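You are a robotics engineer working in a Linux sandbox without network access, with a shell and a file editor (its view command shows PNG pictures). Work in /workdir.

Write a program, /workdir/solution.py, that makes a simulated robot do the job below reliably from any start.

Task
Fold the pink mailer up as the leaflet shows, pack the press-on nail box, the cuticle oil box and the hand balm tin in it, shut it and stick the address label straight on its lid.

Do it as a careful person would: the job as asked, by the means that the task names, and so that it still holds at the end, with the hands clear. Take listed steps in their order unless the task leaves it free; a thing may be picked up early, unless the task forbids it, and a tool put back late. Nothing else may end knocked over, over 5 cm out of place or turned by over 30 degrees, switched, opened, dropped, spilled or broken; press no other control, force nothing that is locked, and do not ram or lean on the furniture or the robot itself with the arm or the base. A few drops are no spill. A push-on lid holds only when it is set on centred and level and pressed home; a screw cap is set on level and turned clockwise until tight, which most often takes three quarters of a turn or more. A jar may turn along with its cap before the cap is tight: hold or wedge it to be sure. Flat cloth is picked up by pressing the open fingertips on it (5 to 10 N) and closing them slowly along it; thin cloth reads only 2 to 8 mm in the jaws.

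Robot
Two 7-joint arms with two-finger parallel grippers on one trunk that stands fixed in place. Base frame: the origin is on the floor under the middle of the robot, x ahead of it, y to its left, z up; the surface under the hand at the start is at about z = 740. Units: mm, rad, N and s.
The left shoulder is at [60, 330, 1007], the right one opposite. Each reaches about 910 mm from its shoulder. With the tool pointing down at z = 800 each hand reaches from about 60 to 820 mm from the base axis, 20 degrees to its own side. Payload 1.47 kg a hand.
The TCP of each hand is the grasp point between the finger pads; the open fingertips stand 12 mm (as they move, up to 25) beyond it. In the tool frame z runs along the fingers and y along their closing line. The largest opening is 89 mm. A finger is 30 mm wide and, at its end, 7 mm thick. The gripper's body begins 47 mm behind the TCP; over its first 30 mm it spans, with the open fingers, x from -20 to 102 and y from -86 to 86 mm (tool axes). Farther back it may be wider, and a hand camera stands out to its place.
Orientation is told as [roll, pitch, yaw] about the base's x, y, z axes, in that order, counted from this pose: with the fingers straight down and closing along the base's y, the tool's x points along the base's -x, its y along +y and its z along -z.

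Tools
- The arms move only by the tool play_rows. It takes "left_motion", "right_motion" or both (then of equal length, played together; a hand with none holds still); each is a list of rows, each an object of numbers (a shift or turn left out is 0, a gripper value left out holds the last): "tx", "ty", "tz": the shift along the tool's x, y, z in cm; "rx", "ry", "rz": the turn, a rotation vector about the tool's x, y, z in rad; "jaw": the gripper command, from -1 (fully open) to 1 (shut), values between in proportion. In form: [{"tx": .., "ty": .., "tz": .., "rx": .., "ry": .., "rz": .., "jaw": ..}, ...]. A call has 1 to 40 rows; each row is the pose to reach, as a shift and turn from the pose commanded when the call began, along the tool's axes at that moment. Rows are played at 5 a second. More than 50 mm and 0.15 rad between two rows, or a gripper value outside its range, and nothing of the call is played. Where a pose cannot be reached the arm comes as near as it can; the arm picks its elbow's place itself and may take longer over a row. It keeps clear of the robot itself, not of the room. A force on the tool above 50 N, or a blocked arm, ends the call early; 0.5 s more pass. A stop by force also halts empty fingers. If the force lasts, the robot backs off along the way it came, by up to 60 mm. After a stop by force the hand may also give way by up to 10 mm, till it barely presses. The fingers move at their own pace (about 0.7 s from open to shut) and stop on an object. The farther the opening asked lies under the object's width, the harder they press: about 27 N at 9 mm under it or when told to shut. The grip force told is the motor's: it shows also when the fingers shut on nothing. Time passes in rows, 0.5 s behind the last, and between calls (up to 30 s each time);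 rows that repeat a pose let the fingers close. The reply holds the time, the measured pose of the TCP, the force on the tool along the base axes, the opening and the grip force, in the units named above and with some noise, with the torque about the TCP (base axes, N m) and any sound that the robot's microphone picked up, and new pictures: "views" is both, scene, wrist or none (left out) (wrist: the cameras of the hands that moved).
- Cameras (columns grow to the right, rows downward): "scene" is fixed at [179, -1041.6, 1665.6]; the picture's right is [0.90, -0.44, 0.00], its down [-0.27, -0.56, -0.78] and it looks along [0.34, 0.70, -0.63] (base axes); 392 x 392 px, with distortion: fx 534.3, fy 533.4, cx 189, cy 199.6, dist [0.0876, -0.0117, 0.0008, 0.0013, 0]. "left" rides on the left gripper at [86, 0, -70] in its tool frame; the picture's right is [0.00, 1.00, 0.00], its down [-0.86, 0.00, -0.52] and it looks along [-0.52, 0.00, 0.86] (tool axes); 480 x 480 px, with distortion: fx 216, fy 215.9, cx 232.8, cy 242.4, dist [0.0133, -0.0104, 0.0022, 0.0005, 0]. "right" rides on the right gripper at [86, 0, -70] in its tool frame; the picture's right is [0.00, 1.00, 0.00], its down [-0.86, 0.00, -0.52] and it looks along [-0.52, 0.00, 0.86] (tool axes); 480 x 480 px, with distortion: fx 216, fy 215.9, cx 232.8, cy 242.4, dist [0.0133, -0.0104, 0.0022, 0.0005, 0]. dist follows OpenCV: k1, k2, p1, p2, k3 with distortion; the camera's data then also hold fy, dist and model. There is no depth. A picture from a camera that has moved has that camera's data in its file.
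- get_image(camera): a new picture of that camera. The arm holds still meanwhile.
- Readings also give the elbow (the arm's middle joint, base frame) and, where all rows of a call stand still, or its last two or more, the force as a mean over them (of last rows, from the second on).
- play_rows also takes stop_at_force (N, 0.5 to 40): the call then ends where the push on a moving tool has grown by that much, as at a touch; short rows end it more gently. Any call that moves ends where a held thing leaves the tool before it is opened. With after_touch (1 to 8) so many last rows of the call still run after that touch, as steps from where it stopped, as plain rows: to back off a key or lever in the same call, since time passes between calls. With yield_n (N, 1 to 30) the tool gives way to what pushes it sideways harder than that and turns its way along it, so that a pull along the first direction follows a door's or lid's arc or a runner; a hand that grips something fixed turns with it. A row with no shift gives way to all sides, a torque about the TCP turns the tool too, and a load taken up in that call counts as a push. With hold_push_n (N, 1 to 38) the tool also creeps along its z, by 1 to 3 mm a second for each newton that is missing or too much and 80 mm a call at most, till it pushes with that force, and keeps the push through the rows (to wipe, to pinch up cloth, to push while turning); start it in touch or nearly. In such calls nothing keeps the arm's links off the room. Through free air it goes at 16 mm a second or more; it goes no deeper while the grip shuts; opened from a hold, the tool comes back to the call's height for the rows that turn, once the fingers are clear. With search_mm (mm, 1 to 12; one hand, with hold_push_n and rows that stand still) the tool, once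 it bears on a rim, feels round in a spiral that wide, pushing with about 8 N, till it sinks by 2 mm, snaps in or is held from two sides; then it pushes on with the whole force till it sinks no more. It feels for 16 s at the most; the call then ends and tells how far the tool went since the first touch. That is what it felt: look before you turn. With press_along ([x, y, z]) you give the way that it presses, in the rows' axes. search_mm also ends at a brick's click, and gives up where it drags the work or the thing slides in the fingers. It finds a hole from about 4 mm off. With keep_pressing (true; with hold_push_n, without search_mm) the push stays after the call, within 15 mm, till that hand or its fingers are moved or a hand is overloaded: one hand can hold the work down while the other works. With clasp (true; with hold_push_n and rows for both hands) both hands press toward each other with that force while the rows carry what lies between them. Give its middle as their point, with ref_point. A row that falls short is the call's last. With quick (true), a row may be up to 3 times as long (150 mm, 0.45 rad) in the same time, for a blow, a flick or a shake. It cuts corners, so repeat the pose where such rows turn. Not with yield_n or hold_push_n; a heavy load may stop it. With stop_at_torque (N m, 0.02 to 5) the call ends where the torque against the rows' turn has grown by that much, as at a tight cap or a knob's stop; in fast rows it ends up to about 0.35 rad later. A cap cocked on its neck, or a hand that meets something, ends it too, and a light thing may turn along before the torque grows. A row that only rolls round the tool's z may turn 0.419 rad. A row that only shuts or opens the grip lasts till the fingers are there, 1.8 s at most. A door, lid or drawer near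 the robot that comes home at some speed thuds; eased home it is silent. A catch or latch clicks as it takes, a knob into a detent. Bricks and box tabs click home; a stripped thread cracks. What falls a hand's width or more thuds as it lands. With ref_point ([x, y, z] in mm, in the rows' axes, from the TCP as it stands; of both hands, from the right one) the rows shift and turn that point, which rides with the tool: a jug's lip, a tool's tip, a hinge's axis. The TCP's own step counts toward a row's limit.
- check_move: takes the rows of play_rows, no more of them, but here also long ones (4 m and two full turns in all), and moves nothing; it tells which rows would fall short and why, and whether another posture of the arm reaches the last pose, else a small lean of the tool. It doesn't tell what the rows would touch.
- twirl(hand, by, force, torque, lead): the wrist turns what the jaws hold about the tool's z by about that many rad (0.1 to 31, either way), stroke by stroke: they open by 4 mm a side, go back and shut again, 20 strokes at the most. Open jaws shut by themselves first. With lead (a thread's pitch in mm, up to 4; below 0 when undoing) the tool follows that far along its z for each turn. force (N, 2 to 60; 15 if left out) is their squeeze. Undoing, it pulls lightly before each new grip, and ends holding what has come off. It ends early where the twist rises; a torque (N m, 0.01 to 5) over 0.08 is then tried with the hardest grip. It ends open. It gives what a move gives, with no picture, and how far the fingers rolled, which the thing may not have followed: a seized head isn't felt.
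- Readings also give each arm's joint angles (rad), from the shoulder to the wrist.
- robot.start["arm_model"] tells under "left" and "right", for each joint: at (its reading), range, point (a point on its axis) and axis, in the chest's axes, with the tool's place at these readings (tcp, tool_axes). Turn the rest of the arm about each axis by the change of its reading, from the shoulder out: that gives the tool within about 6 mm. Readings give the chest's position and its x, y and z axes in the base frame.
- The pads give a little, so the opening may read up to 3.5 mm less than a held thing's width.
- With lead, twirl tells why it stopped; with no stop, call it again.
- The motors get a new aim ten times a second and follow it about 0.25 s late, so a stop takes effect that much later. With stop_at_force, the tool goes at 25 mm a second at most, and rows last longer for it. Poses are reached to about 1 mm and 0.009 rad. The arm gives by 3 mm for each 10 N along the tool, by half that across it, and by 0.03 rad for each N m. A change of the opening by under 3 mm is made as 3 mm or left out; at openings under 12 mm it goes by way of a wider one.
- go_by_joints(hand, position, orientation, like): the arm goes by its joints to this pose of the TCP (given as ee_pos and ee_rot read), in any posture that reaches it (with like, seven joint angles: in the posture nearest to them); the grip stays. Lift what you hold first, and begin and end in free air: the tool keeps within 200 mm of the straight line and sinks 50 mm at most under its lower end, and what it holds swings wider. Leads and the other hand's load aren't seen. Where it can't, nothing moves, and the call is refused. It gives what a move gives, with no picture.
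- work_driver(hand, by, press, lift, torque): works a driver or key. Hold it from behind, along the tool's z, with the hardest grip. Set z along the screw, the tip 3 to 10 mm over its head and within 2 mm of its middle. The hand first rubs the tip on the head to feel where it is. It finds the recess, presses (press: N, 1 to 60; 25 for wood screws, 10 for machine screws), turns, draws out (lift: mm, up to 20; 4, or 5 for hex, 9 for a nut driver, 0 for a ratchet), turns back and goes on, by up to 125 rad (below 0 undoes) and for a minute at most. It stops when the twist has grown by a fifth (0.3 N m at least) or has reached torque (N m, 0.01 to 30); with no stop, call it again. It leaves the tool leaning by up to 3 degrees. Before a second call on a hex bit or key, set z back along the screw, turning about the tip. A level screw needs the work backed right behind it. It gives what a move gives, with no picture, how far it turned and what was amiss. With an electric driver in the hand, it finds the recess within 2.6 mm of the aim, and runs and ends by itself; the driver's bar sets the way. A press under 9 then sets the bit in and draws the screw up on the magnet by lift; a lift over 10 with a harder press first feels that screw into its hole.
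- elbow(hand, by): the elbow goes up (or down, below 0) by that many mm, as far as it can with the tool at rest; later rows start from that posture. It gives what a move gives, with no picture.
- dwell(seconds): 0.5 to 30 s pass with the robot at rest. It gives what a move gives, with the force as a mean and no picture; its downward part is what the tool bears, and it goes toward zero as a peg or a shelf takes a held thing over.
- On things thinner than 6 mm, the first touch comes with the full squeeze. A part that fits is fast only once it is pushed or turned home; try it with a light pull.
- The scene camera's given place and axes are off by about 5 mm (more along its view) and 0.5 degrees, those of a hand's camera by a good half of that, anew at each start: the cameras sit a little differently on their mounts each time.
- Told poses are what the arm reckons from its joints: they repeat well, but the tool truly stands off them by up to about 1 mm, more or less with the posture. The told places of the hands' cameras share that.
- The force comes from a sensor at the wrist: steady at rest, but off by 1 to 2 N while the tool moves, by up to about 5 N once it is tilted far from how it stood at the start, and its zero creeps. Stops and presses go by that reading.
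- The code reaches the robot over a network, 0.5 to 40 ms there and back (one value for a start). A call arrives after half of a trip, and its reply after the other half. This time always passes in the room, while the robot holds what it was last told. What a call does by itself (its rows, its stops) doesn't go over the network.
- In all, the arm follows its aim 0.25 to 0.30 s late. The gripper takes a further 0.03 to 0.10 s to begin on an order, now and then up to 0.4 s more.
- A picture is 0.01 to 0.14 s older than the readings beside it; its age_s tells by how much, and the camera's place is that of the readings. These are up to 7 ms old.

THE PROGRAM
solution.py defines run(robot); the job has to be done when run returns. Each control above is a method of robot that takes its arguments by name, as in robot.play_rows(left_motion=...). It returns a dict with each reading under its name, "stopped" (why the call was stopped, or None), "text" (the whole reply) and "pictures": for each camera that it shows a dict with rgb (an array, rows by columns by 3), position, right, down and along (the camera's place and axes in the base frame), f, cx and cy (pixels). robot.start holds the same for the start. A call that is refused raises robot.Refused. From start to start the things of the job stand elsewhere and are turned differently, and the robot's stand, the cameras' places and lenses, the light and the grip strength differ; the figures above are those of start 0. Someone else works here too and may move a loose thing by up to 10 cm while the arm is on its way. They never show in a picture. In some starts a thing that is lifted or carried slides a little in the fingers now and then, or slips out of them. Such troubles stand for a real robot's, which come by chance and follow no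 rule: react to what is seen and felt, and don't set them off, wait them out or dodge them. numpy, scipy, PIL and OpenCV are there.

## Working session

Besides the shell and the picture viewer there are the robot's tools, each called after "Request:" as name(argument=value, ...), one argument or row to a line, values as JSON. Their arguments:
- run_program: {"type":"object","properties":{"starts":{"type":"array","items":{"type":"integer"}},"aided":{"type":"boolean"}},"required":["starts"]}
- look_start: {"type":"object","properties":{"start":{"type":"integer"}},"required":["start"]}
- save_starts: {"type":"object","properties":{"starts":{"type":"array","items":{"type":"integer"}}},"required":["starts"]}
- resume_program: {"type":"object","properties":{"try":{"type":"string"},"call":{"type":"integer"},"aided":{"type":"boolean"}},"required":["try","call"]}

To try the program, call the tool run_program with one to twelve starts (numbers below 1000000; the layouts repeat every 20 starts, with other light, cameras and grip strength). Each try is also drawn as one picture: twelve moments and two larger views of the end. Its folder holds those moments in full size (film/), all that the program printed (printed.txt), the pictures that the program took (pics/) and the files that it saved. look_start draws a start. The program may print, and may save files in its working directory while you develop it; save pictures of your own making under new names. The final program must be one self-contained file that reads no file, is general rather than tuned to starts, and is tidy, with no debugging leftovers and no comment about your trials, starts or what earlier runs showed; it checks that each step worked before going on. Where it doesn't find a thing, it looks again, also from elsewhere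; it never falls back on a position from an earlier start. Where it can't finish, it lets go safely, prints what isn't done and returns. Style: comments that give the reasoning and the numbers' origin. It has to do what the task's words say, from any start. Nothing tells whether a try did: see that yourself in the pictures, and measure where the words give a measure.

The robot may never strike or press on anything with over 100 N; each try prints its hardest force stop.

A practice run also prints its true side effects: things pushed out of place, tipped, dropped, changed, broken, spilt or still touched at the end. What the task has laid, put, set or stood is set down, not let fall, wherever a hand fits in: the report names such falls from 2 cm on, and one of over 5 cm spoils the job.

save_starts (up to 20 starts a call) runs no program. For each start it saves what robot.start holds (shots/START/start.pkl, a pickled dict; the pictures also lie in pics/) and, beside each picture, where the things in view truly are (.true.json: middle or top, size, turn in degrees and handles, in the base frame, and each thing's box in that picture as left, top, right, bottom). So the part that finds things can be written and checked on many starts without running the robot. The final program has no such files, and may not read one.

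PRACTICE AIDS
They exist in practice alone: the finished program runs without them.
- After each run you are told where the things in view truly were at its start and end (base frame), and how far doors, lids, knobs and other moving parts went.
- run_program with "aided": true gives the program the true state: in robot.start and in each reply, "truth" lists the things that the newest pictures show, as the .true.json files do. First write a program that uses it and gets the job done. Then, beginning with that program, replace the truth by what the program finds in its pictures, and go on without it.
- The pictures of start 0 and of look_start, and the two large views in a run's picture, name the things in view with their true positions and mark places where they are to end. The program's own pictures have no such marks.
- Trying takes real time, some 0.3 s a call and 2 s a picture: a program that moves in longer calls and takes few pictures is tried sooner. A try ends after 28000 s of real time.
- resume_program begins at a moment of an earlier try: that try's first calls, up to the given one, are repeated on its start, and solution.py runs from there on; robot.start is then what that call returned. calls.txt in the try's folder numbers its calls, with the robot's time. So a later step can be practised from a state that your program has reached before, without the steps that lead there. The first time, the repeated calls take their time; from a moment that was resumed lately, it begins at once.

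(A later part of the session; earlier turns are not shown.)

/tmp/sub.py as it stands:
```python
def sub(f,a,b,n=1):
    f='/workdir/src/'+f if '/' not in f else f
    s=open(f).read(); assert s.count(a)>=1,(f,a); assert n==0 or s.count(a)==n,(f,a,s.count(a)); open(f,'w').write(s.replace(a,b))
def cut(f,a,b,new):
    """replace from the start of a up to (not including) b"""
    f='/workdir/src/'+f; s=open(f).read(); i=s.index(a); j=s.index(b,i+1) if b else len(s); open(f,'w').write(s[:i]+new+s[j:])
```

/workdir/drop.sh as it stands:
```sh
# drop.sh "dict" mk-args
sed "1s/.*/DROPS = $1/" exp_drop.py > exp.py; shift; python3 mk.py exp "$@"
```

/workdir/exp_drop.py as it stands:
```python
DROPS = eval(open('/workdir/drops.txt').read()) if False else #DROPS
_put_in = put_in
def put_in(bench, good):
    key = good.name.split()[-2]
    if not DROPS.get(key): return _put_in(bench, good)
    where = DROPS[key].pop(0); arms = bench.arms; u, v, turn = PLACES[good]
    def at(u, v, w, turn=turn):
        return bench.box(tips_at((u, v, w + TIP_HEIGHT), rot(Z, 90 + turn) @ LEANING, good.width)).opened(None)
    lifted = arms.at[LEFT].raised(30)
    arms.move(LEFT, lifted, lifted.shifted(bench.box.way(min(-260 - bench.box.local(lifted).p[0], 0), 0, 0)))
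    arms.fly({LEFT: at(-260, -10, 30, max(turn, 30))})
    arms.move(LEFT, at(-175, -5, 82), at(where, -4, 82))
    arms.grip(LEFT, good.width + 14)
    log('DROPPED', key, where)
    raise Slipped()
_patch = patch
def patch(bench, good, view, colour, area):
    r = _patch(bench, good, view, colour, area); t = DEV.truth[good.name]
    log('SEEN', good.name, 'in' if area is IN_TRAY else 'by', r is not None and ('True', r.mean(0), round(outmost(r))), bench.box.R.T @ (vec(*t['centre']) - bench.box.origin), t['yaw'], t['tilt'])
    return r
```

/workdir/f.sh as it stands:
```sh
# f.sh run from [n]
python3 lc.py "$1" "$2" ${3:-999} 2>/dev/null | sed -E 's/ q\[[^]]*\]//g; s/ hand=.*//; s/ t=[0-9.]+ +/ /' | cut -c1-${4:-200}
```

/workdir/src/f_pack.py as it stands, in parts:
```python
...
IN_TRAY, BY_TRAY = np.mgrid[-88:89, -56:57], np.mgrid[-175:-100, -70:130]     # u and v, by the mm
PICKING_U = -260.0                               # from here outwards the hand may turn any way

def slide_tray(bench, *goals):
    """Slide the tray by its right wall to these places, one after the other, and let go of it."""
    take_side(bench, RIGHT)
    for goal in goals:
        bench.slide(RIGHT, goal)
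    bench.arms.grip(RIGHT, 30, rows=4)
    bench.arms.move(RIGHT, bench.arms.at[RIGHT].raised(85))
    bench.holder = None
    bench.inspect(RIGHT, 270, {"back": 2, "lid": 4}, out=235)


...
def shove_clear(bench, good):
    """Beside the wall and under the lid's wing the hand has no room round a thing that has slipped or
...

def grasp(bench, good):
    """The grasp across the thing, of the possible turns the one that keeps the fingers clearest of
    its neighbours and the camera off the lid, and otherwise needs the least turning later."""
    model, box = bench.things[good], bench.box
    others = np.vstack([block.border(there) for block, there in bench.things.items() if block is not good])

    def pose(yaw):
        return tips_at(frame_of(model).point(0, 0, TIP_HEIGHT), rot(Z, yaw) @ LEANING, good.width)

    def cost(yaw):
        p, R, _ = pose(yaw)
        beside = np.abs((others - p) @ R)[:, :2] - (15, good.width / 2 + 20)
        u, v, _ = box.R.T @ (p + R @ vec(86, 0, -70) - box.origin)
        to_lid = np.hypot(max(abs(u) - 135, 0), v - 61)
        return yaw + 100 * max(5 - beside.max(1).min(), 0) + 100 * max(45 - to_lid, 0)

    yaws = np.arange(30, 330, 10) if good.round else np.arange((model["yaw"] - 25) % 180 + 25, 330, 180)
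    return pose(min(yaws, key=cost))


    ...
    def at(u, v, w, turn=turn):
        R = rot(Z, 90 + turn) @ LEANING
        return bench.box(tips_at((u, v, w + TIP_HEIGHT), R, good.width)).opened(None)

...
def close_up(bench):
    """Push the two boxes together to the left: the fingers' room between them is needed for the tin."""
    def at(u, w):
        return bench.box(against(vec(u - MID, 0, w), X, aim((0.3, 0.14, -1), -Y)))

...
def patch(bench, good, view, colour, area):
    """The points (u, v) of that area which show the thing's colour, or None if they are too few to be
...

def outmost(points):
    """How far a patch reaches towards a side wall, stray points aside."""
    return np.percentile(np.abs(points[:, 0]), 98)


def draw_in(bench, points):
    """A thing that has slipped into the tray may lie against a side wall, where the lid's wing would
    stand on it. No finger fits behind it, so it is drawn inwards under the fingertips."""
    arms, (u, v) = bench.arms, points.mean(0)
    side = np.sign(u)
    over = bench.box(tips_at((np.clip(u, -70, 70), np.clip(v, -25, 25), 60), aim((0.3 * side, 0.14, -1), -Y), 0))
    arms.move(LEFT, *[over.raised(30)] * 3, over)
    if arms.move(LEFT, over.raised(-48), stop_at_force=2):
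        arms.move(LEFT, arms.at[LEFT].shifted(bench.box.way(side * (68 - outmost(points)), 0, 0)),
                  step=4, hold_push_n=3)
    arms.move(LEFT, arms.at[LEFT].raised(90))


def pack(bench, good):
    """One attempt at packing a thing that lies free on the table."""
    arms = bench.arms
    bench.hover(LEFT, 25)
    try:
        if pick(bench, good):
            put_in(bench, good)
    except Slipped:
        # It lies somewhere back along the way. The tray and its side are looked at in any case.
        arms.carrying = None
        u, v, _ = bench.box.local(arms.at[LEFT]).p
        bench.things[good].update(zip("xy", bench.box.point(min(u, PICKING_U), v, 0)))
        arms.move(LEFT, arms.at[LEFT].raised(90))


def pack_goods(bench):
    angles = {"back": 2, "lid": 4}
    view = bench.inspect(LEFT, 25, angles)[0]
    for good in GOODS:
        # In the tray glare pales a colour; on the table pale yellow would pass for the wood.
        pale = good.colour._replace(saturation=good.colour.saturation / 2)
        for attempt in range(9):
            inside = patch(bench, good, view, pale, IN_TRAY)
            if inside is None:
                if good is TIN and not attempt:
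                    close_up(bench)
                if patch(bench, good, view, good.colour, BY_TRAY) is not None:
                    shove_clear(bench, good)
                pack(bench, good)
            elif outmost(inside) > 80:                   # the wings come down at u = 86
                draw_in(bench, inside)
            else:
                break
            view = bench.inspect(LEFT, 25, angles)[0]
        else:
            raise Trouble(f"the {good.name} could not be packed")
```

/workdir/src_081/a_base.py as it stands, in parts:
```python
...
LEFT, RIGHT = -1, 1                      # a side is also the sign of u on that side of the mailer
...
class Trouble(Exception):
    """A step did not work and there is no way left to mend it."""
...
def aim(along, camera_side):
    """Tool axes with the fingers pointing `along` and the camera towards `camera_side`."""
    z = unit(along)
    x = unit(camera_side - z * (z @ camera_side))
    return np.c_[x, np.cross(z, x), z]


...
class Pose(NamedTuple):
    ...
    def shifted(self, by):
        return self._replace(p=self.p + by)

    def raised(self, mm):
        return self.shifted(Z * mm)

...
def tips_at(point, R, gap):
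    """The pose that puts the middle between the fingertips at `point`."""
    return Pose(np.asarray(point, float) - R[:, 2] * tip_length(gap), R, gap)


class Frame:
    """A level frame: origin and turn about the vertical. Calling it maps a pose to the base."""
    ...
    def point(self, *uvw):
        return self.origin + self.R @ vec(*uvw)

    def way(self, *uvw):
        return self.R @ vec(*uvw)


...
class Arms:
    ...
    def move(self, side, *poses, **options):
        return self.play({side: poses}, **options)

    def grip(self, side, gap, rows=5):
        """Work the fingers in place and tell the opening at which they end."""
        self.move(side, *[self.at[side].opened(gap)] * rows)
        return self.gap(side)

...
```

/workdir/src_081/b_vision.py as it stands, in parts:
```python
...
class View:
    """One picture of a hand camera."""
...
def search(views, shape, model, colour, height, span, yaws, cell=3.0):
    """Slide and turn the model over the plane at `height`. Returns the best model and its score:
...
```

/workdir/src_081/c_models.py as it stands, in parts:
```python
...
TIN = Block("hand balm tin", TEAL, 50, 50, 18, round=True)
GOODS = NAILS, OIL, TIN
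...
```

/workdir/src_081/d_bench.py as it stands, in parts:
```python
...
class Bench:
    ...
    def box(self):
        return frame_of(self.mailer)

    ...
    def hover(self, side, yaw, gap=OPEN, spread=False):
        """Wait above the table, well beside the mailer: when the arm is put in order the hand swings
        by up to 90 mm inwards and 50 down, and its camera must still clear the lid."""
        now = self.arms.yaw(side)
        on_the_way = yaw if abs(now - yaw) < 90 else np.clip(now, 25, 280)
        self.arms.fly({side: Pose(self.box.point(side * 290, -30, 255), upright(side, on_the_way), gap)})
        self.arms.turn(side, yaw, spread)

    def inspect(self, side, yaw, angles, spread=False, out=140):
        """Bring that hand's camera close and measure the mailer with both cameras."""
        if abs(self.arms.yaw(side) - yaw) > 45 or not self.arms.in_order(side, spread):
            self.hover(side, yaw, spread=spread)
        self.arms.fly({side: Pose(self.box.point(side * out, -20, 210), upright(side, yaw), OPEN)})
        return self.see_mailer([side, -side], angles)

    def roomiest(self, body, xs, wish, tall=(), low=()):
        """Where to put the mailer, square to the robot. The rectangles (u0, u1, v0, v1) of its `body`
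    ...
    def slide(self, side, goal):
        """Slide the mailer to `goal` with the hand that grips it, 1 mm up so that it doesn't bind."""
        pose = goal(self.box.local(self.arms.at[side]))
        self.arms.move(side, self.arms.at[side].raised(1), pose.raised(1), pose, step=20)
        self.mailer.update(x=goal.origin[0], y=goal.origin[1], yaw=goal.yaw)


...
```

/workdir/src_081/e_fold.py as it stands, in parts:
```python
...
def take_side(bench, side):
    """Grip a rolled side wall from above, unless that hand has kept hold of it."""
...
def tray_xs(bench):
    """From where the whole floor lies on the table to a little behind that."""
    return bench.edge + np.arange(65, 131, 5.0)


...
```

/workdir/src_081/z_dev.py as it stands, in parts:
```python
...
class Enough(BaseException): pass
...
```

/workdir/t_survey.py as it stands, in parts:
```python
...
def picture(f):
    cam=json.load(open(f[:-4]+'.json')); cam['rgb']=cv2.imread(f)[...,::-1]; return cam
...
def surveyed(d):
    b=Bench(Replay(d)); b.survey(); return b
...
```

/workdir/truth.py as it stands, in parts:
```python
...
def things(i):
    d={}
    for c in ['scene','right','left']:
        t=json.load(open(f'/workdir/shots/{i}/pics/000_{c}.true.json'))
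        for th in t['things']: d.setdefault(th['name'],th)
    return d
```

```bash
cd /workdir && sh f.sh 089_144 "==== STEP 8" 400 170 | grep "SEEN.*True\|DROPPED\|TROUB\|!!\|close_up\|draw_in"
```

```text
#188 put_in:1797/grip l5  !! heard: thud |l[440 -107 849] F[1 0 0] w65.5/0
DROPPED nail -62
SEEN press-on nail box in ('True', array([-65.7,  -1.1]), 87) [-61.5  -4.7  10.5] 0.0 0
#193 draw_in:1350 l7   |l[443 -110 824] F[1 0 0] w0.0/23
#194 draw_in:1351 l1 stop_at_force=2 !! stopped in row 1 (left hand): touch |l[443 -110 786] F[1 0 1] w0.0/23 T BW=89.2
#195 draw_in:1352 l5 push=3  |l[444 -127 786] F[1 3 6] w0.0/23 T L=-4.0 (448 -177 741 -90 0)
#196 draw_in:1354 l2   |l[444 -127 873] F[1 0 0] w0.0/23 T FW=89.3
SEEN press-on nail box in ('True', array([-65.1,   0.3]), 86) [-62.4  -4.3  10.5] 0.0 0
#200 draw_in:1350 l7   |l[445 -120 823] F[1 0 0] w0.0/23
#201 draw_in:1351 l1 stop_at_force=2 !! stopped in row 1 (left hand): touch |l[445 -119 786] F[1 0 0] w0.0/23 T (448 -178 741 -90 0)
#202 draw_in:1352 l5 push=3  |l[447 -136 786] F[1 3 6] w0.0/23 T BW=89.3 L=-3.8 (449 -185 741 -90 0)
#203 draw_in:1354 l2   |l[445 -136 873] F[1 0 0] w0.0/22
SEEN press-on nail box in ('True', array([-64.9,   1.3]), 86) [-62.1  -4.   10.5] 0.0 0
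#207 draw_in:1350 l7   |l[448 -127 824] F[1 0 0] w0.0/22
#208 draw_in:1351 l1 stop_at_force=2 !! stopped in row 1 (left hand): touch |l[448 -127 786] F[1 0 0] w0.0/23
#209 draw_in:1352 l5 push=3  |l[449 -144 786] F[0 2 5] w0.0/22 T L=-3.7 (450 -192 742 -89 0)
#210 draw_in:1354 l2   |l[448 -144 872] F[1 0 -1] w0.0/22 T (450 -192 741 -89 0)
SEEN press-on nail box in ('True', array([-64. ,   2.1]), 86) [-62.1  -4.5  10.5] 1.0 0
#214 draw_in:1350 l7   |l[450 -135 824] F[1 0 0] w0.0/23
#215 draw_in:1351 l1 stop_at_force=2 !! stopped in row 1 (left hand): touch |l[450 -136 786] F[1 0 1] w0.0/22
#216 draw_in:1352 l5 push=3  |l[451 -152 786] F[0 3 6] w0.0/22 T L=-3.6 (451 -199 741 -89 0)
#217 draw_in:1354 l2   |l[450 -153 873] F[1 0 -1] w0.0/23
SEEN press-on nail box in ('True', array([-63.4,   2.4]), 86) [-61.3  -3.9  10.5] 1.0 0
#221 draw_in:1350 l7   |l[451 -141 824] F[1 0 -1] w0.0/23
#222 draw_in:1351 l1 stop_at_force=2 !! stopped in row 1 (left hand): touch |l[451 -142 786] F[1 0 0] w0.0/22
#223 draw_in:1352 l5 push=3  |l[452 -158 786] F[1 2 4] w0.0/23 T L=-3.5 (452 -205 741 -89 0)
#224 draw_in:1354 l2   |l[450 -159 872] F[1 0 -1] w0.0/22
SEEN press-on nail box in ('True', array([-63.8,   2.5]), 86) [-61.9  -4.4  10.5] 1.0 0
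#228 draw_in:1350 l7   |l[451 -149 824] F[1 0 0] w0.0/20
#229 draw_in:1351 l1 stop_at_force=2 !! stopped in row 1 (left hand): touch |l[452 -149 786] F[1 0 1] w0.0/19
#230 draw_in:1352 l5 push=3  |l[453 -165 786] F[0 3 5] w0.0/19 T BW=89.4 L=-3.4 (453 -213 741 -89 0)
#231 draw_in:1354 l2   |l[452 -165 873] F[1 0 -1] w0.0/19 T FW=89.4
SEEN press-on nail box in ('True', array([-63.3,   3.2]), 86) [-61.9  -4.9  10.5] 1.0 0
#235 draw_in:1350 l7   |l[453 -156 824] F[1 0 0] w0.0/23
#236 draw_in:1351 l1 stop_at_force=2 !! stopped in row 1 (left hand): touch |l[454 -156 786] F[1 0 1] w0.0/23
#237 draw_in:1352 l5 push=3  |l[455 -173 786] F[1 3 5] w0.0/22 T L=-3.3 (454 -220 741 -89 0)
#238 draw_in:1354 l2   |l[454 -173 873] F[1 0 -1] w0.0/23
TROUBLE the press-on nail box could not be packed
SEEN press-on nail box in ('True', array([-65.7,  -0.8]), 87) [-61.1  -4.3  10.5] 1.0 0
#256 draw_in:1350 l7   |l[449 -160 825] F[1 0 0] w0.0/23
#257 draw_in:1351 l1 stop_at_force=2 !! stopped in row 1 (left hand): touch |l[450 -161 786] F[1 0 1] w0.0/22
#258 draw_in:1352 l5 push=3  |l[451 -179 786] F[1 3 6] w0.0/22 T L=-3.2 (456 -228 741 -88 0)
#259 draw_in:1354 l2   |l[451 -178 873] F[1 0 0] w0.0/23 T (455 -228 741 -88 0)
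SEEN press-on nail box in ('True', array([-64.9,   0.3]), 86) [-62.3  -4.5  10.5] 2.0 0
#263 draw_in:1350 l7   |l[452 -171 823] F[1 0 -1] w0.0/22
#264 draw_in:1351 l1 stop_at_force=2 !! stopped in row 1 (left hand): touch |l[452 -171 786] F[1 0 1] w0.0/23
#265 draw_in:1352 l5 push=3  |l[453 -188 786] F[1 2 5] w0.0/23 T (456 -235 741 -88 0)
#266 draw_in:1354 l2   |l[452 -188 872] F[1 0 -1] w0.0/23
SEEN press-on nail box in ('True', array([-65.3,   1.1]), 86) [-61.9  -3.9  10.5] 2.0 0
#270 draw_in:1350 l7   |l[454 -176 824] F[1 0 0] w0.0/22
#271 draw_in:1351 l1 stop_at_force=2 !! stopped in row 1 (left hand): touch |l[453 -176 786] F[1 0 1] w0.0/23
#272 draw_in:1352 l5 push=3  |l[455 -193 786] F[0 3 6] w0.0/23 T (457 -241 741 -88 0)
#273 draw_in:1354 l2   |l[454 -193 873] F[1 0 0] w0.0/23
SEEN press-on nail box in ('True', array([-64.8,   2. ]), 86) [-62.3  -4.1  10.5] 2.0 0
#277 draw_in:1350 l7   |l[454 -184 823] F[1 0 -1] w0.0/22
#278 draw_in:1351 l1 stop_at_force=2 !! stopped in row 1 (left hand): touch |l[455 -184 786] F[1 0 1] w0.0/21 T (458 -241 741 -88 0)
#279 draw_in:1352 l5 push=3  |l[457 -200 786] F[0 3 6] w0.0/21 T L=-3.1 (458 -247 741 -88 0)
#280 draw_in:1354 l2   |l[456 -201 873] F[2 0 0] w0.0/22 T (458 -248 741 -88 0)
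SEEN press-on nail box in ('True', array([-64.3,   1.8]), 86) [-61.6  -3.6  10.5] 2.0 0
#284 draw_in:1350 l7   |l[456 -190 823] F[1 0 -1] w0.0/23
#285 draw_in:1351 l1 stop_at_force=2 !! stopped in row 1 (left hand): touch |l[455 -190 786] F[1 0 1] w0.0/22 T (459 -248 741 -88 0)
#286 draw_in:1352 l5 push=3  |l[457 -206 786] F[1 2 5] w0.0/22 T (459 -254 741 -88 0)
#287 draw_in:1354 l2   |l[456 -206 873] F[1 0 0] w0.0/22
SEEN press-on nail box in ('True', array([-64.5,   2.4]), 86) [-61.8  -3.2  10.5] 2.0 0
#291 draw_in:1350 l7   |l[457 -196 825] F[1 0 0] w0.0/23
#292 draw_in:1351 l1 stop_at_force=2 !! stopped in row 1 (left hand): touch |l[457 -196 786] F[1 0 1] w0.0/22 T (460 -254 741 -88 0)
#293 draw_in:1352 l5 push=3  |l[458 -213 786] F[1 3 5] w0.0/22 T (460 -260 741 -88 0)
#294 draw_in:1354 l2   |l[456 -211 872] F[1 0 -1] w0.0/23
SEEN press-on nail box in ('True', array([-64.5,   2.2]), 86) [-62.   -3.2  10.5] 2.0 0
#298 draw_in:1350 l7   |l[456 -203 824] F[1 0 0] w0.0/23
#299 draw_in:1351 l1 stop_at_force=2 !! stopped in row 1 (left hand): touch |l[456 -203 786] F[1 0 1] w0.0/23 T (461 -260 741 -88 0)
#300 draw_in:1352 l5 push=3  |l[458 -219 786] F[1 2 5] w0.0/23 T (462 -265 741 -87 0)
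#301 draw_in:1354 l2  !! left hand out of reach, approached as far as the arm can: row 2 (row 2: the arm is stretched; short by 45.0 mm and 0.0 rad) |l[456 -219 827] F[1 
TROUBLE a pose was out of reach
#305 clear_hands:763 l2  !! left hand out of reach, approached as far as the arm can: row 1 (row 1: the arm is stretched; short by 24.0 mm and 0.0 rad) |l[454 -220 839] F
SEEN press-on nail box in ('True', array([-65.2,   2. ]), 87) [-61.8  -3.2  10.5] 3.0 0
#314 draw_in:1350 l7   |l[458 -208 824] F[1 0 0] w0.0/23
#315 draw_in:1351 l1 stop_at_force=2 !! stopped in row 1 (left hand): touch |l[458 -208 786] F[1 0 1] w0.0/23 T (462 -266 741 -87 0)
#316 draw_in:1352 l5 push=3 !! left hand out of reach, approached as far as the arm can: row 4 (row 4: the arm is stretched; short by 1.0 mm and 0.0 rad) |l[459 -219 786]
#317 draw_in:1352 l1 push=3 !! left hand out of reach, approached as far as the arm can: row 1 (row 1: the arm is stretched; short by 7.0 mm and 0.0 rad)
#318 draw_in:1354 l2  !! left hand out of reach, approached as far as the arm can: row 1 (row 1: the arm is stretched; short by 23.0 mm and 0.0 rad) |l[459 -219 806] F[1 
TROUBLE a pose was out of reach
#322 clear_hands:763 l2  !! left hand out of reach, approached as far as the arm can: row 1 (row 1: the arm is stretched; short by 30.0 mm and 0.0 rad) |l[456 -219 810] F
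```

```bash
cd /workdir && python3 - <<'E'
import sys; sys.path.insert(0,'/tmp')
from sub import *
cut('f_pack.py','def draw_in(bench','def pack(bench','''def draw_in(bench, points):
    """A thing that has slipped into the tray may lie against the left wall, where the lid's wing would
    stand on it. No finger fits behind it, so it is drawn inwards under the fingertips, while the other
    hand keeps the tray from coming along."""
    arms, (u, v) = bench.arms, points.mean(0)
    bench.hover(LEFT, 25, 0)
    take_side(bench, RIGHT)
    over = bench.box(tips_at((max(u, -68), np.clip(v, -25, 25), 60), aim(-Z, -Y), 0))
    arms.move(LEFT, over.raised(60), over)
    if arms.move(LEFT, over.raised(-48), stop_at_force=2):
        arms.move(LEFT, arms.at[LEFT].shifted(bench.box.way(-66 - leftmost(points), 0, 0)), step=4, hold_push_n=3)
    arms.move(LEFT, arms.at[LEFT].raised(90))
    slide_tray(bench)


''')
cut('f_pack.py','def outmost(','def draw_in(','''def leftmost(points):
    """How far a patch reaches towards the left wall, stray points aside."""
    return np.percentile(points[:, 0], 2)


''')
sub('f_pack.py','outmost(inside) > 80:                   # the wings come down at u = 86','leftmost(inside) < -80:                 # the wing comes down at u = -86')
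s=open('exp_drop.py').read().replace('outmost','leftmost').replace("    return r\n","    DEV.__dict__['seen'] = DEV.__dict__.get('seen', 0) + (r is not None and area is IN_TRAY)\n    if DEV.seen > 8: raise Enough()\n    return r\n")
open('exp_drop.py','w').write(s)
E
sh drop.sh "{'nail': [-62], 'oil': [-76], 'balm': [-66]}" last=11 082_start144 8
```

```text
/workdir/runs/082_start144 call 165
```

Request:
resume_program(
  try="082_start144",
  call=165,
  aided=true,
)

```text
start 144: the program ran to its end; ended at 693 s after 235 calls; force stops 0; side effects: no nails was dropped, not set down; no oil was dropped, not set down; press-on nail box was let fall 8 cm into its place; cuticle oil box was let fall 6 cm into its place; hand balm tin was let fall 4 cm into its place; picture: runs/090_start144/film.png
truly, at the start (base frame, mm): pink mailer middle [552.0, -115.0, 741.0], turned -78.0 degrees; press-on nail box middle [544.0, 143.0, 748.0], turned 173.0 degrees; pink mailer inside top [555.0, -114.0, 743.0], turned -78.0 degrees; cuticle oil box middle [630.0, 234.0, 750.0], turned -120.0 degrees; hand balm tin middle [706.0, 119.0, 749.0], turned -99.0 degrees; address label middle [558.0, -429.0, 815.0], turned -95.0 degrees; pink mailer front wall middle [465.0, -133.0, 741.0], turned to 0.0 degrees (shut 90.0, open 0.0); pink mailer right front ear middle [491.0, -251.0, 741.0], turned to -0.0 degrees (shut 90.0, open 0.0); pink mailer right outer wall middle [578.0, -240.0, 741.0], turned to -0.0 degrees (shut 90.0, open 0.0); pink mailer left inner wall middle [512.0, 74.0, 741.0], turned to 0.0 degrees (shut 90.0, open 0.0); pink mailer left wall top middle [518.0, 43.0, 741.0], turned to 0.0 degrees (shut 90.0, open 0.0); pink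 mailer right wall top middle [585.0, -272.0, 741.0], turned to 0.0 degrees (shut 90.0, open 0.0); pink mailer left front ear middle [441.0, -14.0, 741.0], turned to -0.0 degrees (shut 90.0, open 0.0); pink mailer left outer wall middle [525.0, 11.0, 741.0], turned to -0.0 degrees (shut 90.0, open 0.0); pink mailer right inner wall middle [591.0, -304.0, 741.0], turned to 0.0 degrees (shut 90.0, open 0.0); pink mailer left back ear middle [612.0, 22.0, 741.0], turned to 0.0 degrees (shut 90.0, open 0.0)
truly, at the end (base frame, mm): pink mailer middle [448.0, -169.0, 741.0], turned -90.0 degrees; press-on nail box middle [441.0, -120.0, 751.0], turned -1.0 degrees; cuticle oil box middle [440.0, -99.0, 770.0], turned 180.0 degrees; hand balm tin middle [438.0, -153.0, 765.0], turned -67.0 degrees; address label middle [558.0, -429.0, 815.0], turned -95.0 degrees; pink mailer lid middle [449.0, -169.0, 799.0], turned to 90.3 degrees (shut 90.0, open 0.0); pink mailer tuck flap middle [392.0, -169.0, 772.0], turned to 89.3 degrees (shut 90.0, open 0.0); pink mailer front wall middle [389.0, -169.0, 771.0], turned to 89.3 degrees (shut 90.0, open 0.0); pink mailer right wall top middle [448.0, -265.0, 801.0], turned to 87.9 degrees (shut 90.0, open 0.0); pink mailer right lid wing middle [448.0, -251.0, 778.0], turned to 103.2 degrees (shut 90.0, open 0.0); pink mailer left wall top middle [449.0, -74.0, 801.0], turned to 85.8 degrees (shut 90.0, open 0.0); pink mailer right inner wall middle [448.0, -261.0, 772.0], turned to 91.4 degrees (shut 90.0, open 0.0); pink mailer right front ear middle [414.0, -264.0, 770.0], turned to 89.5 degrees (shut 90.0, open 0.0); pink mailer back wall middle [507.0, -170.0, 771.0], turned to 91.1 degrees (shut 90.0, open 0.0); pink mailer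 left lid wing middle [449.0, -83.0, 777.0], turned to 91.4 degrees (shut 90.0, open 0.0); pink mailer right outer wall middle [448.0, -268.0, 771.0], turned to 89.5 degrees (shut 90.0, open 0.0)
truly, parts that move: pink mailer front wall turns from 90 (shut) to 0 (open) degrees: 0 at the start, 0 to 89.5 on the way, 89.3 at the end; pink mailer right front ear turns from 90 (shut) to 0 (open) degrees: -0 at the start, -0 to 89.5 on the way, 89.5 at the end; pink mailer right outer wall turns from 90 (shut) to 0 (open) degrees: -0 at the start, -0 to 89.8 on the way, 89.5 at the end; pink mailer left inner wall turns from 90 (shut) to 0 (open) degrees: 0 at the start, 0 to 93.5 on the way, 93.5 at the end; pink mailer left wall top turns from 90 (shut) to 0 (open) degrees: 0 at the start, 0 to 85.8 on the way, 85.8 at the end; pink mailer right wall top turns from 90 (shut) to 0 (open) degrees: 0 at the start, 0 to 88.7 on the way, 87.9 at the end; pink mailer left front ear turns from 90 (shut) to 0 (open) degrees: -0 at the start, -0 to 89.5 on the way, 89.5 at the end; pink mailer left outer wall turns from 90 (shut) to 0 (open) degrees: -0 at the start, -0 to 89.5 on the way, 89.5 at the end
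ENOUGH
```

```bash
cd /workdir && sh f.sh 090_144 "==== STEP 8" 400 170 | grep "SEEN.*True\|DROPPED\|TROUB\|!!\|close_up\|draw_in.*push" | head -40
```

```text
#188 put_in:1799/grip l5  !! heard: thud |l[440 -107 849] F[1 0 0] w65.5/0 T BW=89.2 L=-4.3
DROPPED nail -62
SEEN press-on nail box in ('True', array([-65.1,  -1. ]), -86) [-61.1  -3.6  10.5] 0.0 0
#203 draw_in:1353 l1 stop_at_force=2 !! stopped in row 1 (left hand): touch |l[446 -105 784] F[0 0 1] w0.0/23
#204 draw_in:1354 l6 push=3  |l[446 -125 784] F[1 1 4] w0.0/23 T BW=89.3 ROW=89.7 (447 -170 742 -90 0)
SEEN press-on nail box in ('True', array([-53.,  -0.]), -76) [-48.8  -3.9  10.5] -1.0 0
DROPPED oil -76
SEEN cuticle oil box in ('True', array([-72.3,   1. ]), -85) [-73.4  -5.3  29.5] -179.0 0
#259 draw_in:1353 l1 stop_at_force=2 !! stopped in row 1 (left hand): touch |l[448 -102 804] F[1 0 1] w0.0/22 T FW=89.4 ROW=89.8 (447 -170 742 -90 0)
#260 draw_in:1354 l5 push=3  |l[447 -121 802] F[1 0 0] w0.0/22 T BW=89.4 (447 -169 742 -90 0)
SEEN cuticle oil box in ('True', array([-70.4,   0.9]), -83) [-71.7  -4.6  29.5] -180.0 0
#282 draw_in:1353 l1 stop_at_force=2 !! stopped in row 1 (left hand): touch |l[450 -104 804] F[1 0 0] w0.0/19 T ROW=89.8
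#283 draw_in:1354 l5 push=3  |l[449 -120 803] F[1 0 0] w0.0/18 T L=-4.1
SEEN cuticle oil box in ('True', array([-67.6,   1.3]), -80) [-69.3  -5.2  29.5] -180.0 0
#305 draw_in:1353 l1 stop_at_force=2 !! stopped in row 1 (left hand): touch |l[449 -102 804] F[1 0 1] w0.0/23 T BW=89.5 (448 -169 742 -91 0)
#306 draw_in:1354 l4 push=3  |l[450 -116 805] F[1 0 4] w0.0/23 T ROW=89.8 (447 -169 741 -91 0)
SEEN cuticle oil box in ('True', array([-67. ,   1.4]), -80) [-67.9  -4.9  29.5] 180.0 0
#318 close_up:1321 l8   |l[444 -220 825] F[1 0 0] w0.0/23
#319 close_up:1323 l2 stop_at_force=4  |l[444 -220 774] F[1 0 0] w0.0/23
#320 close_up:1324 l10   |l[444 -186 774] F[1 0 0] w0.0/23
#321 close_up:1325 l2   |l[443 -185 864] F[1 0 0] w0.0/23
DROPPED balm -66
SEEN hand balm tin in ('True', array([-58.4,   8.9]), -84) [-63.4  -6.1  48.5] -69.0 0
#346 draw_in:1353 l1 stop_at_force=2 !! stopped in row 1 (left hand): touch |l[457 -112 822] F[1 0 1] w0.0/22 T (448 -169 742 -91 0)
#347 draw_in:1354 l5 push=3  |l[456 -129 820] F[1 0 0] w0.0/22 T (447 -169 742 -91 0)
SEEN hand balm tin in ('True', array([-36.1,   5.3]), -53) [-43.9  -5.8  41.5] -66.0 41
#398 lid_is_home:1540 r1 stop_at_force=1.5 !! stopped in row 1 (right hand): touch |r[418 -178 825] F[0 0 1] w0.0/22 T L=90.3 TF=89.3
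```

```bash
cd /workdir && cat t_packed2.py; cat t_survey.py | head -40
```

```text
from t_survey import *
def load(d):
    log=open(d+'/log.txt').read(); calls=[(int(m),c) for m,c in re.findall(r'#(\d+) picture (\w+)',log)]
    fs=sorted(glob.glob(d+'/pics/*.png'))[-len(calls):]; return log,dict((c[0],(f,c[1])) for c,f in zip(calls,fs))
lo,hi=[],[]
for d in sorted(sum([glob.glob('/workdir/runs/%s_*'%a) for a in sys.argv[1:]],[])):
    log,pics=load(d); S=pickle.load(open(d+'/states.pkl','rb'))
    if 8 not in S: continue
    st=pickle.loads(S[8])[2]; out=[]; b=surveyed(d)
    for m in list(re.finditer(r'pack_goods:\d+/inspect(:\d+)?/fly',log))[:5]:
        j=m.end(); calls=[int(m) for m in re.findall(r'#(\d+) picture',log[j:])][:2]
        model=dict(st['mailer']); model.update({k:float(v) for k,v in re.findall(r' (\w+)=(-?[\d.]+)',re.search(r'FIT.*?ERR',log[j:]).group(0))})
        v=View(picture(pics[calls[0]][0]),b.cameras[LEFT]); box=frame_of(model)
        for g in GOODS:
            u,w=np.mgrid[-88:89,-56:57].reshape(2,-1)
            P=np.c_[u,w,np.full(len(u),CARD+g.height)]@box.R.T+box.origin
            x=(sample(v.mask(g.colour._replace(saturation=g.colour.saturation/2)),v.project(P)[None])[0]>.5).sum()/(g.length*g.width)
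            (lo if x<.125 else hi).append(round(float(x),3))
print(sorted(lo)[-5:],sorted(hi)[:5],len(lo),len(hi))
# replays the survey on saved pictures
import sys,glob,re,json,pickle,os
src=''.join(open(f).read() for f in sorted(glob.glob('/workdir/src/[a-y]_*.py'))); exec(src)
np.set_printoptions(precision=2,suppress=True,linewidth=170)
def picture(f):
    cam=json.load(open(f[:-4]+'.json')); cam['rgb']=cv2.imread(f)[...,::-1]; return cam
class Null:
    def __getattr__(s,n): return lambda *a,**k: None
class Replay:
    def __init__(s,d):
        s.fs=[f for f in sorted(glob.glob(d+'/pics/*.png')) if not f.split('/')[-1].startswith('000') and 'scene' not in f]
        s.start={'pictures':{n:picture(d+'/pics/000_%s.png'%n) for n in ('left','right')}}; s.n=0
    def get_image(s,camera):
        f=s.fs[s.n]; s.n+=1; assert camera in f and s.n<=10; return {'pictures':{camera:picture(f)}}
Arms=lambda r:Null()
def surveyed(d):
    b=Bench(Replay(d)); b.survey(); return b
if __name__=='__main__':
    notes=[]; _fit=fit
    def fit(views,shape,model,free,colour,*a,**k):
        m,ag=_fit(views,shape,model,free,colour,*a,**k); notes.append('%4d/%.2f'%(ag,likeness(views,shape(m),colour))); return m,ag
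    seen=set()
    for d in sorted(sum([glob.glob('/workdir/runs/%s*'%a.replace('_','_start')) for a in sys.argv[1:]],[])):
        n=int(d.split('start')[1])
        if n in seen: continue
        seen.add(n); notes.clear()
        try: b=surveyed(d)
        except Exception as e: print(n,'FAIL',repr(e),notes); continue
        T={t['name']:t for f in glob.glob('/workdir/shots/%d/pics/*.true.json'%(n%20)) for t in (lambda j:j if isinstance(j,list) else j.get('things',j.get('truth')))(json.load(open(f)))}
        err=[np.hypot(m['x']-T[k]['centre'][0],m['y']-T[k]['centre'][1]) if k in T else -1 for k,m in [('pink mailer',b.mailer)]+[(g.name,m) for g,m in b.things.items()]]
        print('%3d'%n,' '.join(notes),np.round(err,1),'%.0f'%b.edge,*[c.gains[[0,2]] for c in b.cameras.values()])
```

```bash
cd /workdir && cat > t_packed3.py <<'E'
from t_survey import *
def load(d):
    log=open(d+'/log.txt').read(); calls=[(int(m),c) for m,c in re.findall(r'#(\d+) picture (\w+)',log)]
    fs=sorted(glob.glob(d+'/pics/*.png'))[-len(calls):]; return log,dict((c[0],(f,c[1])) for c,f in zip(calls,fs))
for d in sorted(sum([glob.glob('/workdir/runs/%s_*'%a) for a in sys.argv[1:]],[])):
    log,pics=load(d); S=pickle.load(open(d+'/states.pkl','rb'))
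    if 8 not in S: continue
    st=pickle.loads(S[8])[2]; out=[]; b=surveyed(d)
    for m in list(re.finditer(r'pack_goods:\d+/inspect(:\d+)?/fly',log))[:5]:
        j=m.end(); calls=[int(m) for m in re.findall(r'#(\d+) picture',log[j:])][:2]
        model=dict(st['mailer']); model.update({k:float(v) for k,v in re.findall(r' (\w+)=(-?[\d.]+)',re.search(r'FIT.*?ERR',log[j:]).group(0))})
        v=View(picture(pics[calls[0]][0]),b.cameras[LEFT]); b.mailer=model; s=''
        for g in GOODS:
            p=patch(b,g,v,g.colour._replace(saturation=g.colour.saturation/2),IN_TRAY); q=patch(b,g,v,g.colour,BY_TRAY)
            s+=(' . ' if p is None else '%3d'%leftmost(p))+('!' if q is not None else ' ')
        out.append(s)
    print(d[-12:],'|'.join(out))
E
python3 t_packed3.py 078 079 2>&1 | tail -30
```

```text
078_start100  .   .   .  |-60  .   .  |-74 -20  .  |-74 -20  17 
078_start101  .   .   .  |-59  .   .  |-74 -20  .  |-73 -20  17 |-74 -20  17 
078_start104  .   .   .  |-59  .   .  |-73 -21  .  |-73 -21  17 
/078_start85  .   .   .  |-59  .   .  |-74 -20  .  |-73 -20  19 
/078_start87  .   .   .  |-58  .   .  |-73 -20  .  |-74 -21  21 
/078_start88  .   .   .  |-61  .   .  |-76 -22  .  |-76 -22  18 
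/078_start90  .   .   .  |-60  .   .  |-74 -21  .  |-74 -21  18 
/078_start92  .   .   .  |-59  .   .  |-72 -20  .  |-72 -19  19 
/078_start96  .   .   .  |-59  .   .  |-73 -20  .  |-73 -20  20 
/078_start98  .   .   .  |-60  .   .  |-74 -22  .  |-75 -22  20 
/078_start99  .   .   .  |-59  .   .  |-73 -20  .  |-73 -20  19 
079_start106  .   .   .  |-60  .   .  |-74 -22  .  |-75 -22  16 
079_start109  .   .   .  |-62  .   .  |-75 -22  .  |-74 -21  17 
079_start111  .   .   .  |-60  .   .  |-73 -20  .  |-73 -20  20 
079_start113  .   .   .  |-61  .   .  |-74 -20  .  |-74 -20  17 
079_start114  .   .   .  |-61  .   .  |-75 -22  .  |-75 -23  16 
079_start115  .   .   .  |-61  .   .  |-75 -22  .  |-75 -22  17 
079_start117  .   .   .  |-62  .   .  |-75 -22  .  |-75 -22  19 
079_start122  .   .   .  |-61  .   .  |-75 -22  .  |-74 -21  16 
/079_start83  .   .   .  |-60  .   .  |-75 -22  .  |-74 -22  .  |-74 -22  19 
/079_start87  .   .   .  |-59  .   .  |-71 -19  .  |-72 -19  21 
/079_start90  .   .   .  |-59  .   .  |-73 -20  .  |-74 -21  19 
/079_start92  .   .   .  |-58  .   .  |-73 -21  .  |-74 -20  19 
```

```bash
cd /workdir && python3 - <<'E'
import sys; sys.path.insert(0,'/tmp')
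from sub import *
cut('f_pack.py','def slide_tray(bench','def grasp(bench, good):','''def leave_tray(bench):
    """Let go of the right wall, and keep that hand's camera on the tray."""
    bench.arms.grip(RIGHT, 30, rows=4)
    bench.arms.move(RIGHT, bench.arms.at[RIGHT].raised(85))
    bench.holder = None
    bench.inspect(RIGHT, 270, {"back": 2, "lid": 4}, out=235)


def place_tray(bench):
    """Slide the tray to where it stays, with room for the left hand to pick and for the right hand
    to lie level with the label."""
    take_side(bench, RIGHT)
    bench.slide(RIGHT, bench.roomiest([(-100, 100, -60, 60)], tray_xs(bench), (450, -60),
                                      tall=[(0, 400, -70, 20), (0, 190, -100, 90)], low=[(-270, 100, -130, 130)]))
    leave_tray(bench)


''')
sub('f_pack.py','    slide_tray(bench)\n','    leave_tray(bench)\n')
sub('f_pack.py','def draw_in(bench, points):','''def shove_clear(bench, good, points):
    """Beside the wall and under the lid's wing the hand has no room round a thing that has slipped or
    been pushed there. So the tray's wall is lined up with it and shoves it out to the picking side."""
    bench.hover(LEFT, 25)
    take_side(bench, RIGHT)
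    home, v = bench.box, points[:, 1].mean()
    for u in (0, -130):
        bench.slide(RIGHT, Frame(home.point(u, np.clip(v, 0, 60), 0), home.yaw))
    bench.slide(RIGHT, home)
    leave_tray(bench)
    bench.things[good].update(zip("xy", home.point(PICKING_U, v, 0)))


def draw_in(bench, points):''')
cut('f_pack.py','def pack_goods(bench',None,'''def pack_goods(bench):
    angles = {"back": 2, "lid": 4}
    view = bench.inspect(LEFT, 25, angles)[0]
    for good in GOODS:
        # In the tray glare pales a colour; on the table pale yellow would pass for the wood.
        pale = good.colour._replace(saturation=good.colour.saturation / 2)
        for attempt in range(9):
            inside, beside = patch(bench, good, view, pale, IN_TRAY), patch(bench, good, view, good.colour, BY_TRAY)
            if inside is None:
                if good is TIN and not attempt:
                    close_up(bench)
                if beside is not None:
                    shove_clear(bench, good, beside)
                pack(bench, good)
            elif leftmost(inside) < -80:                 # the wing comes down at u = -86
                draw_in(bench, inside)
            else:
                break
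            view = bench.inspect(LEFT, 25, angles)[0]
        if inside is None:
            raise Trouble(f"the {good.name} could not be packed")
''')
s=open('exp_drop.py').read().replace('DEV.seen > 8','DEV.seen > 12'); open('exp_drop.py','w').write(s)
E
sh drop.sh "{'nail': [-100], 'oil': [-112], 'balm': [-100]}"; cat src/h_label.py
```

```text
# ---------------------------------------------------------------- the label
# The label's frame is like the mailer's: u along its length, v towards the feeder. It is handled as
# three stiff thirds that bend at u = 16 and u = -16. A straight pull would drag the feeder along;
# peeled from its right end it comes off with a few newtons.

THIRD = LABEL.length / 3
BEND = vec(THIRD / 2, 0, 0)
PINCH = vec(34, -27, 0)                          # on the strip that stands out from the feeder
ON_LID = (20, 0, 62.5)                           # the label's middle, as the leaflet shows it


def label_grip(skew, roll, bend=BEND, gap=0):
    """Level fingers, turned by `skew` from the label's length, on its right third. That is rolled
    up by `roll` about its bend, and the bend is then brought to `bend`."""
    level = tips_at(PINCH, rot(Z, -skew) @ aim(-X, Y), 0)
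    return level.turned(-Y, BEND, roll).shifted(bend - BEND).opened(gap)


def skew_for(bench):
    """A feeder that stands far off is only reached from somewhat nearer the robot."""
    label, shoulder = frame_of(bench.things[LABEL]), bench.arms.shoulder[RIGHT]
    return next((skew for skew in range(0, 30, 5)
                 if np.linalg.norm(label(label_grip(skew, 0)).backed(WRIST + 35).p - shoulder) < REACH[1]), 30)


def arc(centre_u, radius, deg):
    c, s = cos_sin(deg)
    return vec(centre_u + radius * c, 0, radius * s)


def hanging_label_shape(model):
    """The label hanging from the fingers, with its thirds sloping down by three angles."""
    frame, ends = frame_of(model), [BEND + arc(0, THIRD, model["held"]), BEND]
    for slope in (model["middle"], model["free"]):
        ends.append(ends[-1] - arc(0, THIRD, slope))
    ends, half = np.array(ends) @ frame.R.T + frame.origin, frame.way(0, LABEL.width / 2, 0)
    return [vec(a - half, a + half, b + half, b - half) for a, b in zip(ends, ends[1:])]


def peel_label(bench):
    """Take the label off the feeder, and tell the skew of the grip."""
    arms = bench.arms
    for attempt in range(4):
        was = frame_of(bench.things[LABEL])
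        arms.fly({RIGHT: arms.eased(RIGHT, was(tips_at((0, -10, 120 + 50 * attempt), aim(-Z, Y), 24)))})
        views = bench.look(RIGHT)
        if not bench.find(LABEL, views, 200):
            continue
        label, skew = frame_of(bench.things[LABEL]), skew_for(bench)
        arms.fly({RIGHT: label(label_grip(skew, 40, gap=24)).raised(60)})
        views += bench.look(RIGHT)
        model, agreeing = fit(views, LABEL.shape, bench.things[LABEL], dict(x=3, y=3, z=1, yaw=2), WHITE, spacing=4)
        if agreeing < 200:
            continue
        bench.things[LABEL], label = model, frame_of(model)
        pinch = label(label_grip(skew, 0, gap=24))
        arms.move(RIGHT, pinch.backed(35).raised(50))
        if arms.move(RIGHT, pinch.backed(35), pinch, stop_at_force=8):
            arms.move(RIGHT, pinch.backed(35), pinch.backed(35).raised(80))
            continue
        arms.grip(RIGHT, 0)
        arms.carrying = RIGHT
        second = arc(-THIRD / 2, THIRD, 40)
        bends = [arc(-THIRD / 2, THIRD, a) for a in np.linspace(0, 40, 13)]
        bends += [second + arc(-THIRD, THIRD, a) for a in np.linspace(0, 40, 13)]
        arms.move(RIGHT, *[label(label_grip(skew, a)) for a in range(4, 41, 4)],
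                  *[label(label_grip(skew, 40, bend)) for bend in bends])
        arms.move(RIGHT, arms.at[RIGHT].raised(40))
        return skew
    raise Trouble("the label was not found")


def lay_label(bench):
    """Lay the label on the lid with the right hand, and take it from there with the left."""
    arms = bench.arms
    bench.hover(RIGHT, 270)
    bench.inspect(LEFT, 270, {})
    skew = peel_label(bench)
    bench.see_mailer([LEFT])
    lid = Frame(bench.box.point(*ON_LID), bench.box.yaw)
    arms.fly({RIGHT: lid(label_grip(skew, 10, BEND + 70 * Z)), LEFT: lid(tips_at((-30, 0, 150), aim(-Z, -X), 60))})
    views = bench.look(LEFT)
    model = dict(zip("xyz", lid.point(0, 0, 70)), yaw=lid.yaw, held=10.0, middle=22.0, free=30.0)
    free = dict(x=4, y=4, yaw=5, middle=10, free=10)
    model, agreeing = fit(views, hanging_label_shape, model, free, WHITE, spacing=4)
    if agreeing < 100:
        arms.carrying = None
        raise Trouble("the label is not in the fingers")
    # Lay the hand's path so that the label as it really hangs, not as it was meant to, lands square.
    seen = Frame((model["x"], model["y"], lid.origin[2]), model["yaw"])

    def laying(roll, bend):
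        return lid(seen.local(lid(label_grip(skew, roll, bend))))

    # The free end touches first; the bend then swings down about it, so that the label lies flat.
    arms.play({RIGHT: [laying(10, arc(-48, 63.8, 26) + 6 * Z)], LEFT: [lid(dab(-THIRD, 70))]})
    arms.move(RIGHT, *[laying(np.interp(a, (3, 26), (40, 10)), arc(-48, 63.8, a)) for a in range(26, -1, -2)])
    arms.move(LEFT, lid(dab(-THIRD, 5)))
    arms.press(LEFT, 10, keep=True)
    arms.carrying = None
    arms.grip(RIGHT, 8, rows=4)
    away = arms.at[RIGHT].backed(35)
    arms.move(RIGHT, away, step=8)
    arms.move(RIGHT, away.backed(40).raised(120))
    arms.move(LEFT, arms.at[LEFT].raised(12), step=1.5)


def dab(u, w, gap=0):
    return tips_at((u, 0, w), aim((0.35, 0, -1), -X), gap)


def rub_label(bench):
    """Dab each third down, in the middle and with parted fingertips along both edges; the fingers'
    aim 4 mm under the lid makes about 12 N. Then measure how the label lies."""
    arms, lid = bench.arms, Frame(bench.box.point(*ON_LID), bench.box.yaw)
    arms.fly({LEFT: lid(dab(-THIRD, 12))})
    for gap in (0, 36):
        arms.move(LEFT, *[lid(dab(u, w, gap)) for u in (-THIRD, 0, THIRD) for w in (12, 12, 4, -4, -4, -4, 0, 3, 12)])
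    arms.move(LEFT, lid(tips_at((-30, 0, 150), aim(-Z, -X), 60)))
    views = bench.see_mailer([LEFT])
    model = dict(zip("xyz", bench.box.point(*ON_LID)), yaw=bench.box.yaw)
    model, agreeing = fit(views, LABEL.shape, model, dict(x=5, y=5, yaw=5), WHITE, spacing=4)
    if agreeing < 120 or abs(model["yaw"] - bench.box.yaw) > 5:
        raise Trouble("the label does not lie flat and straight")
```

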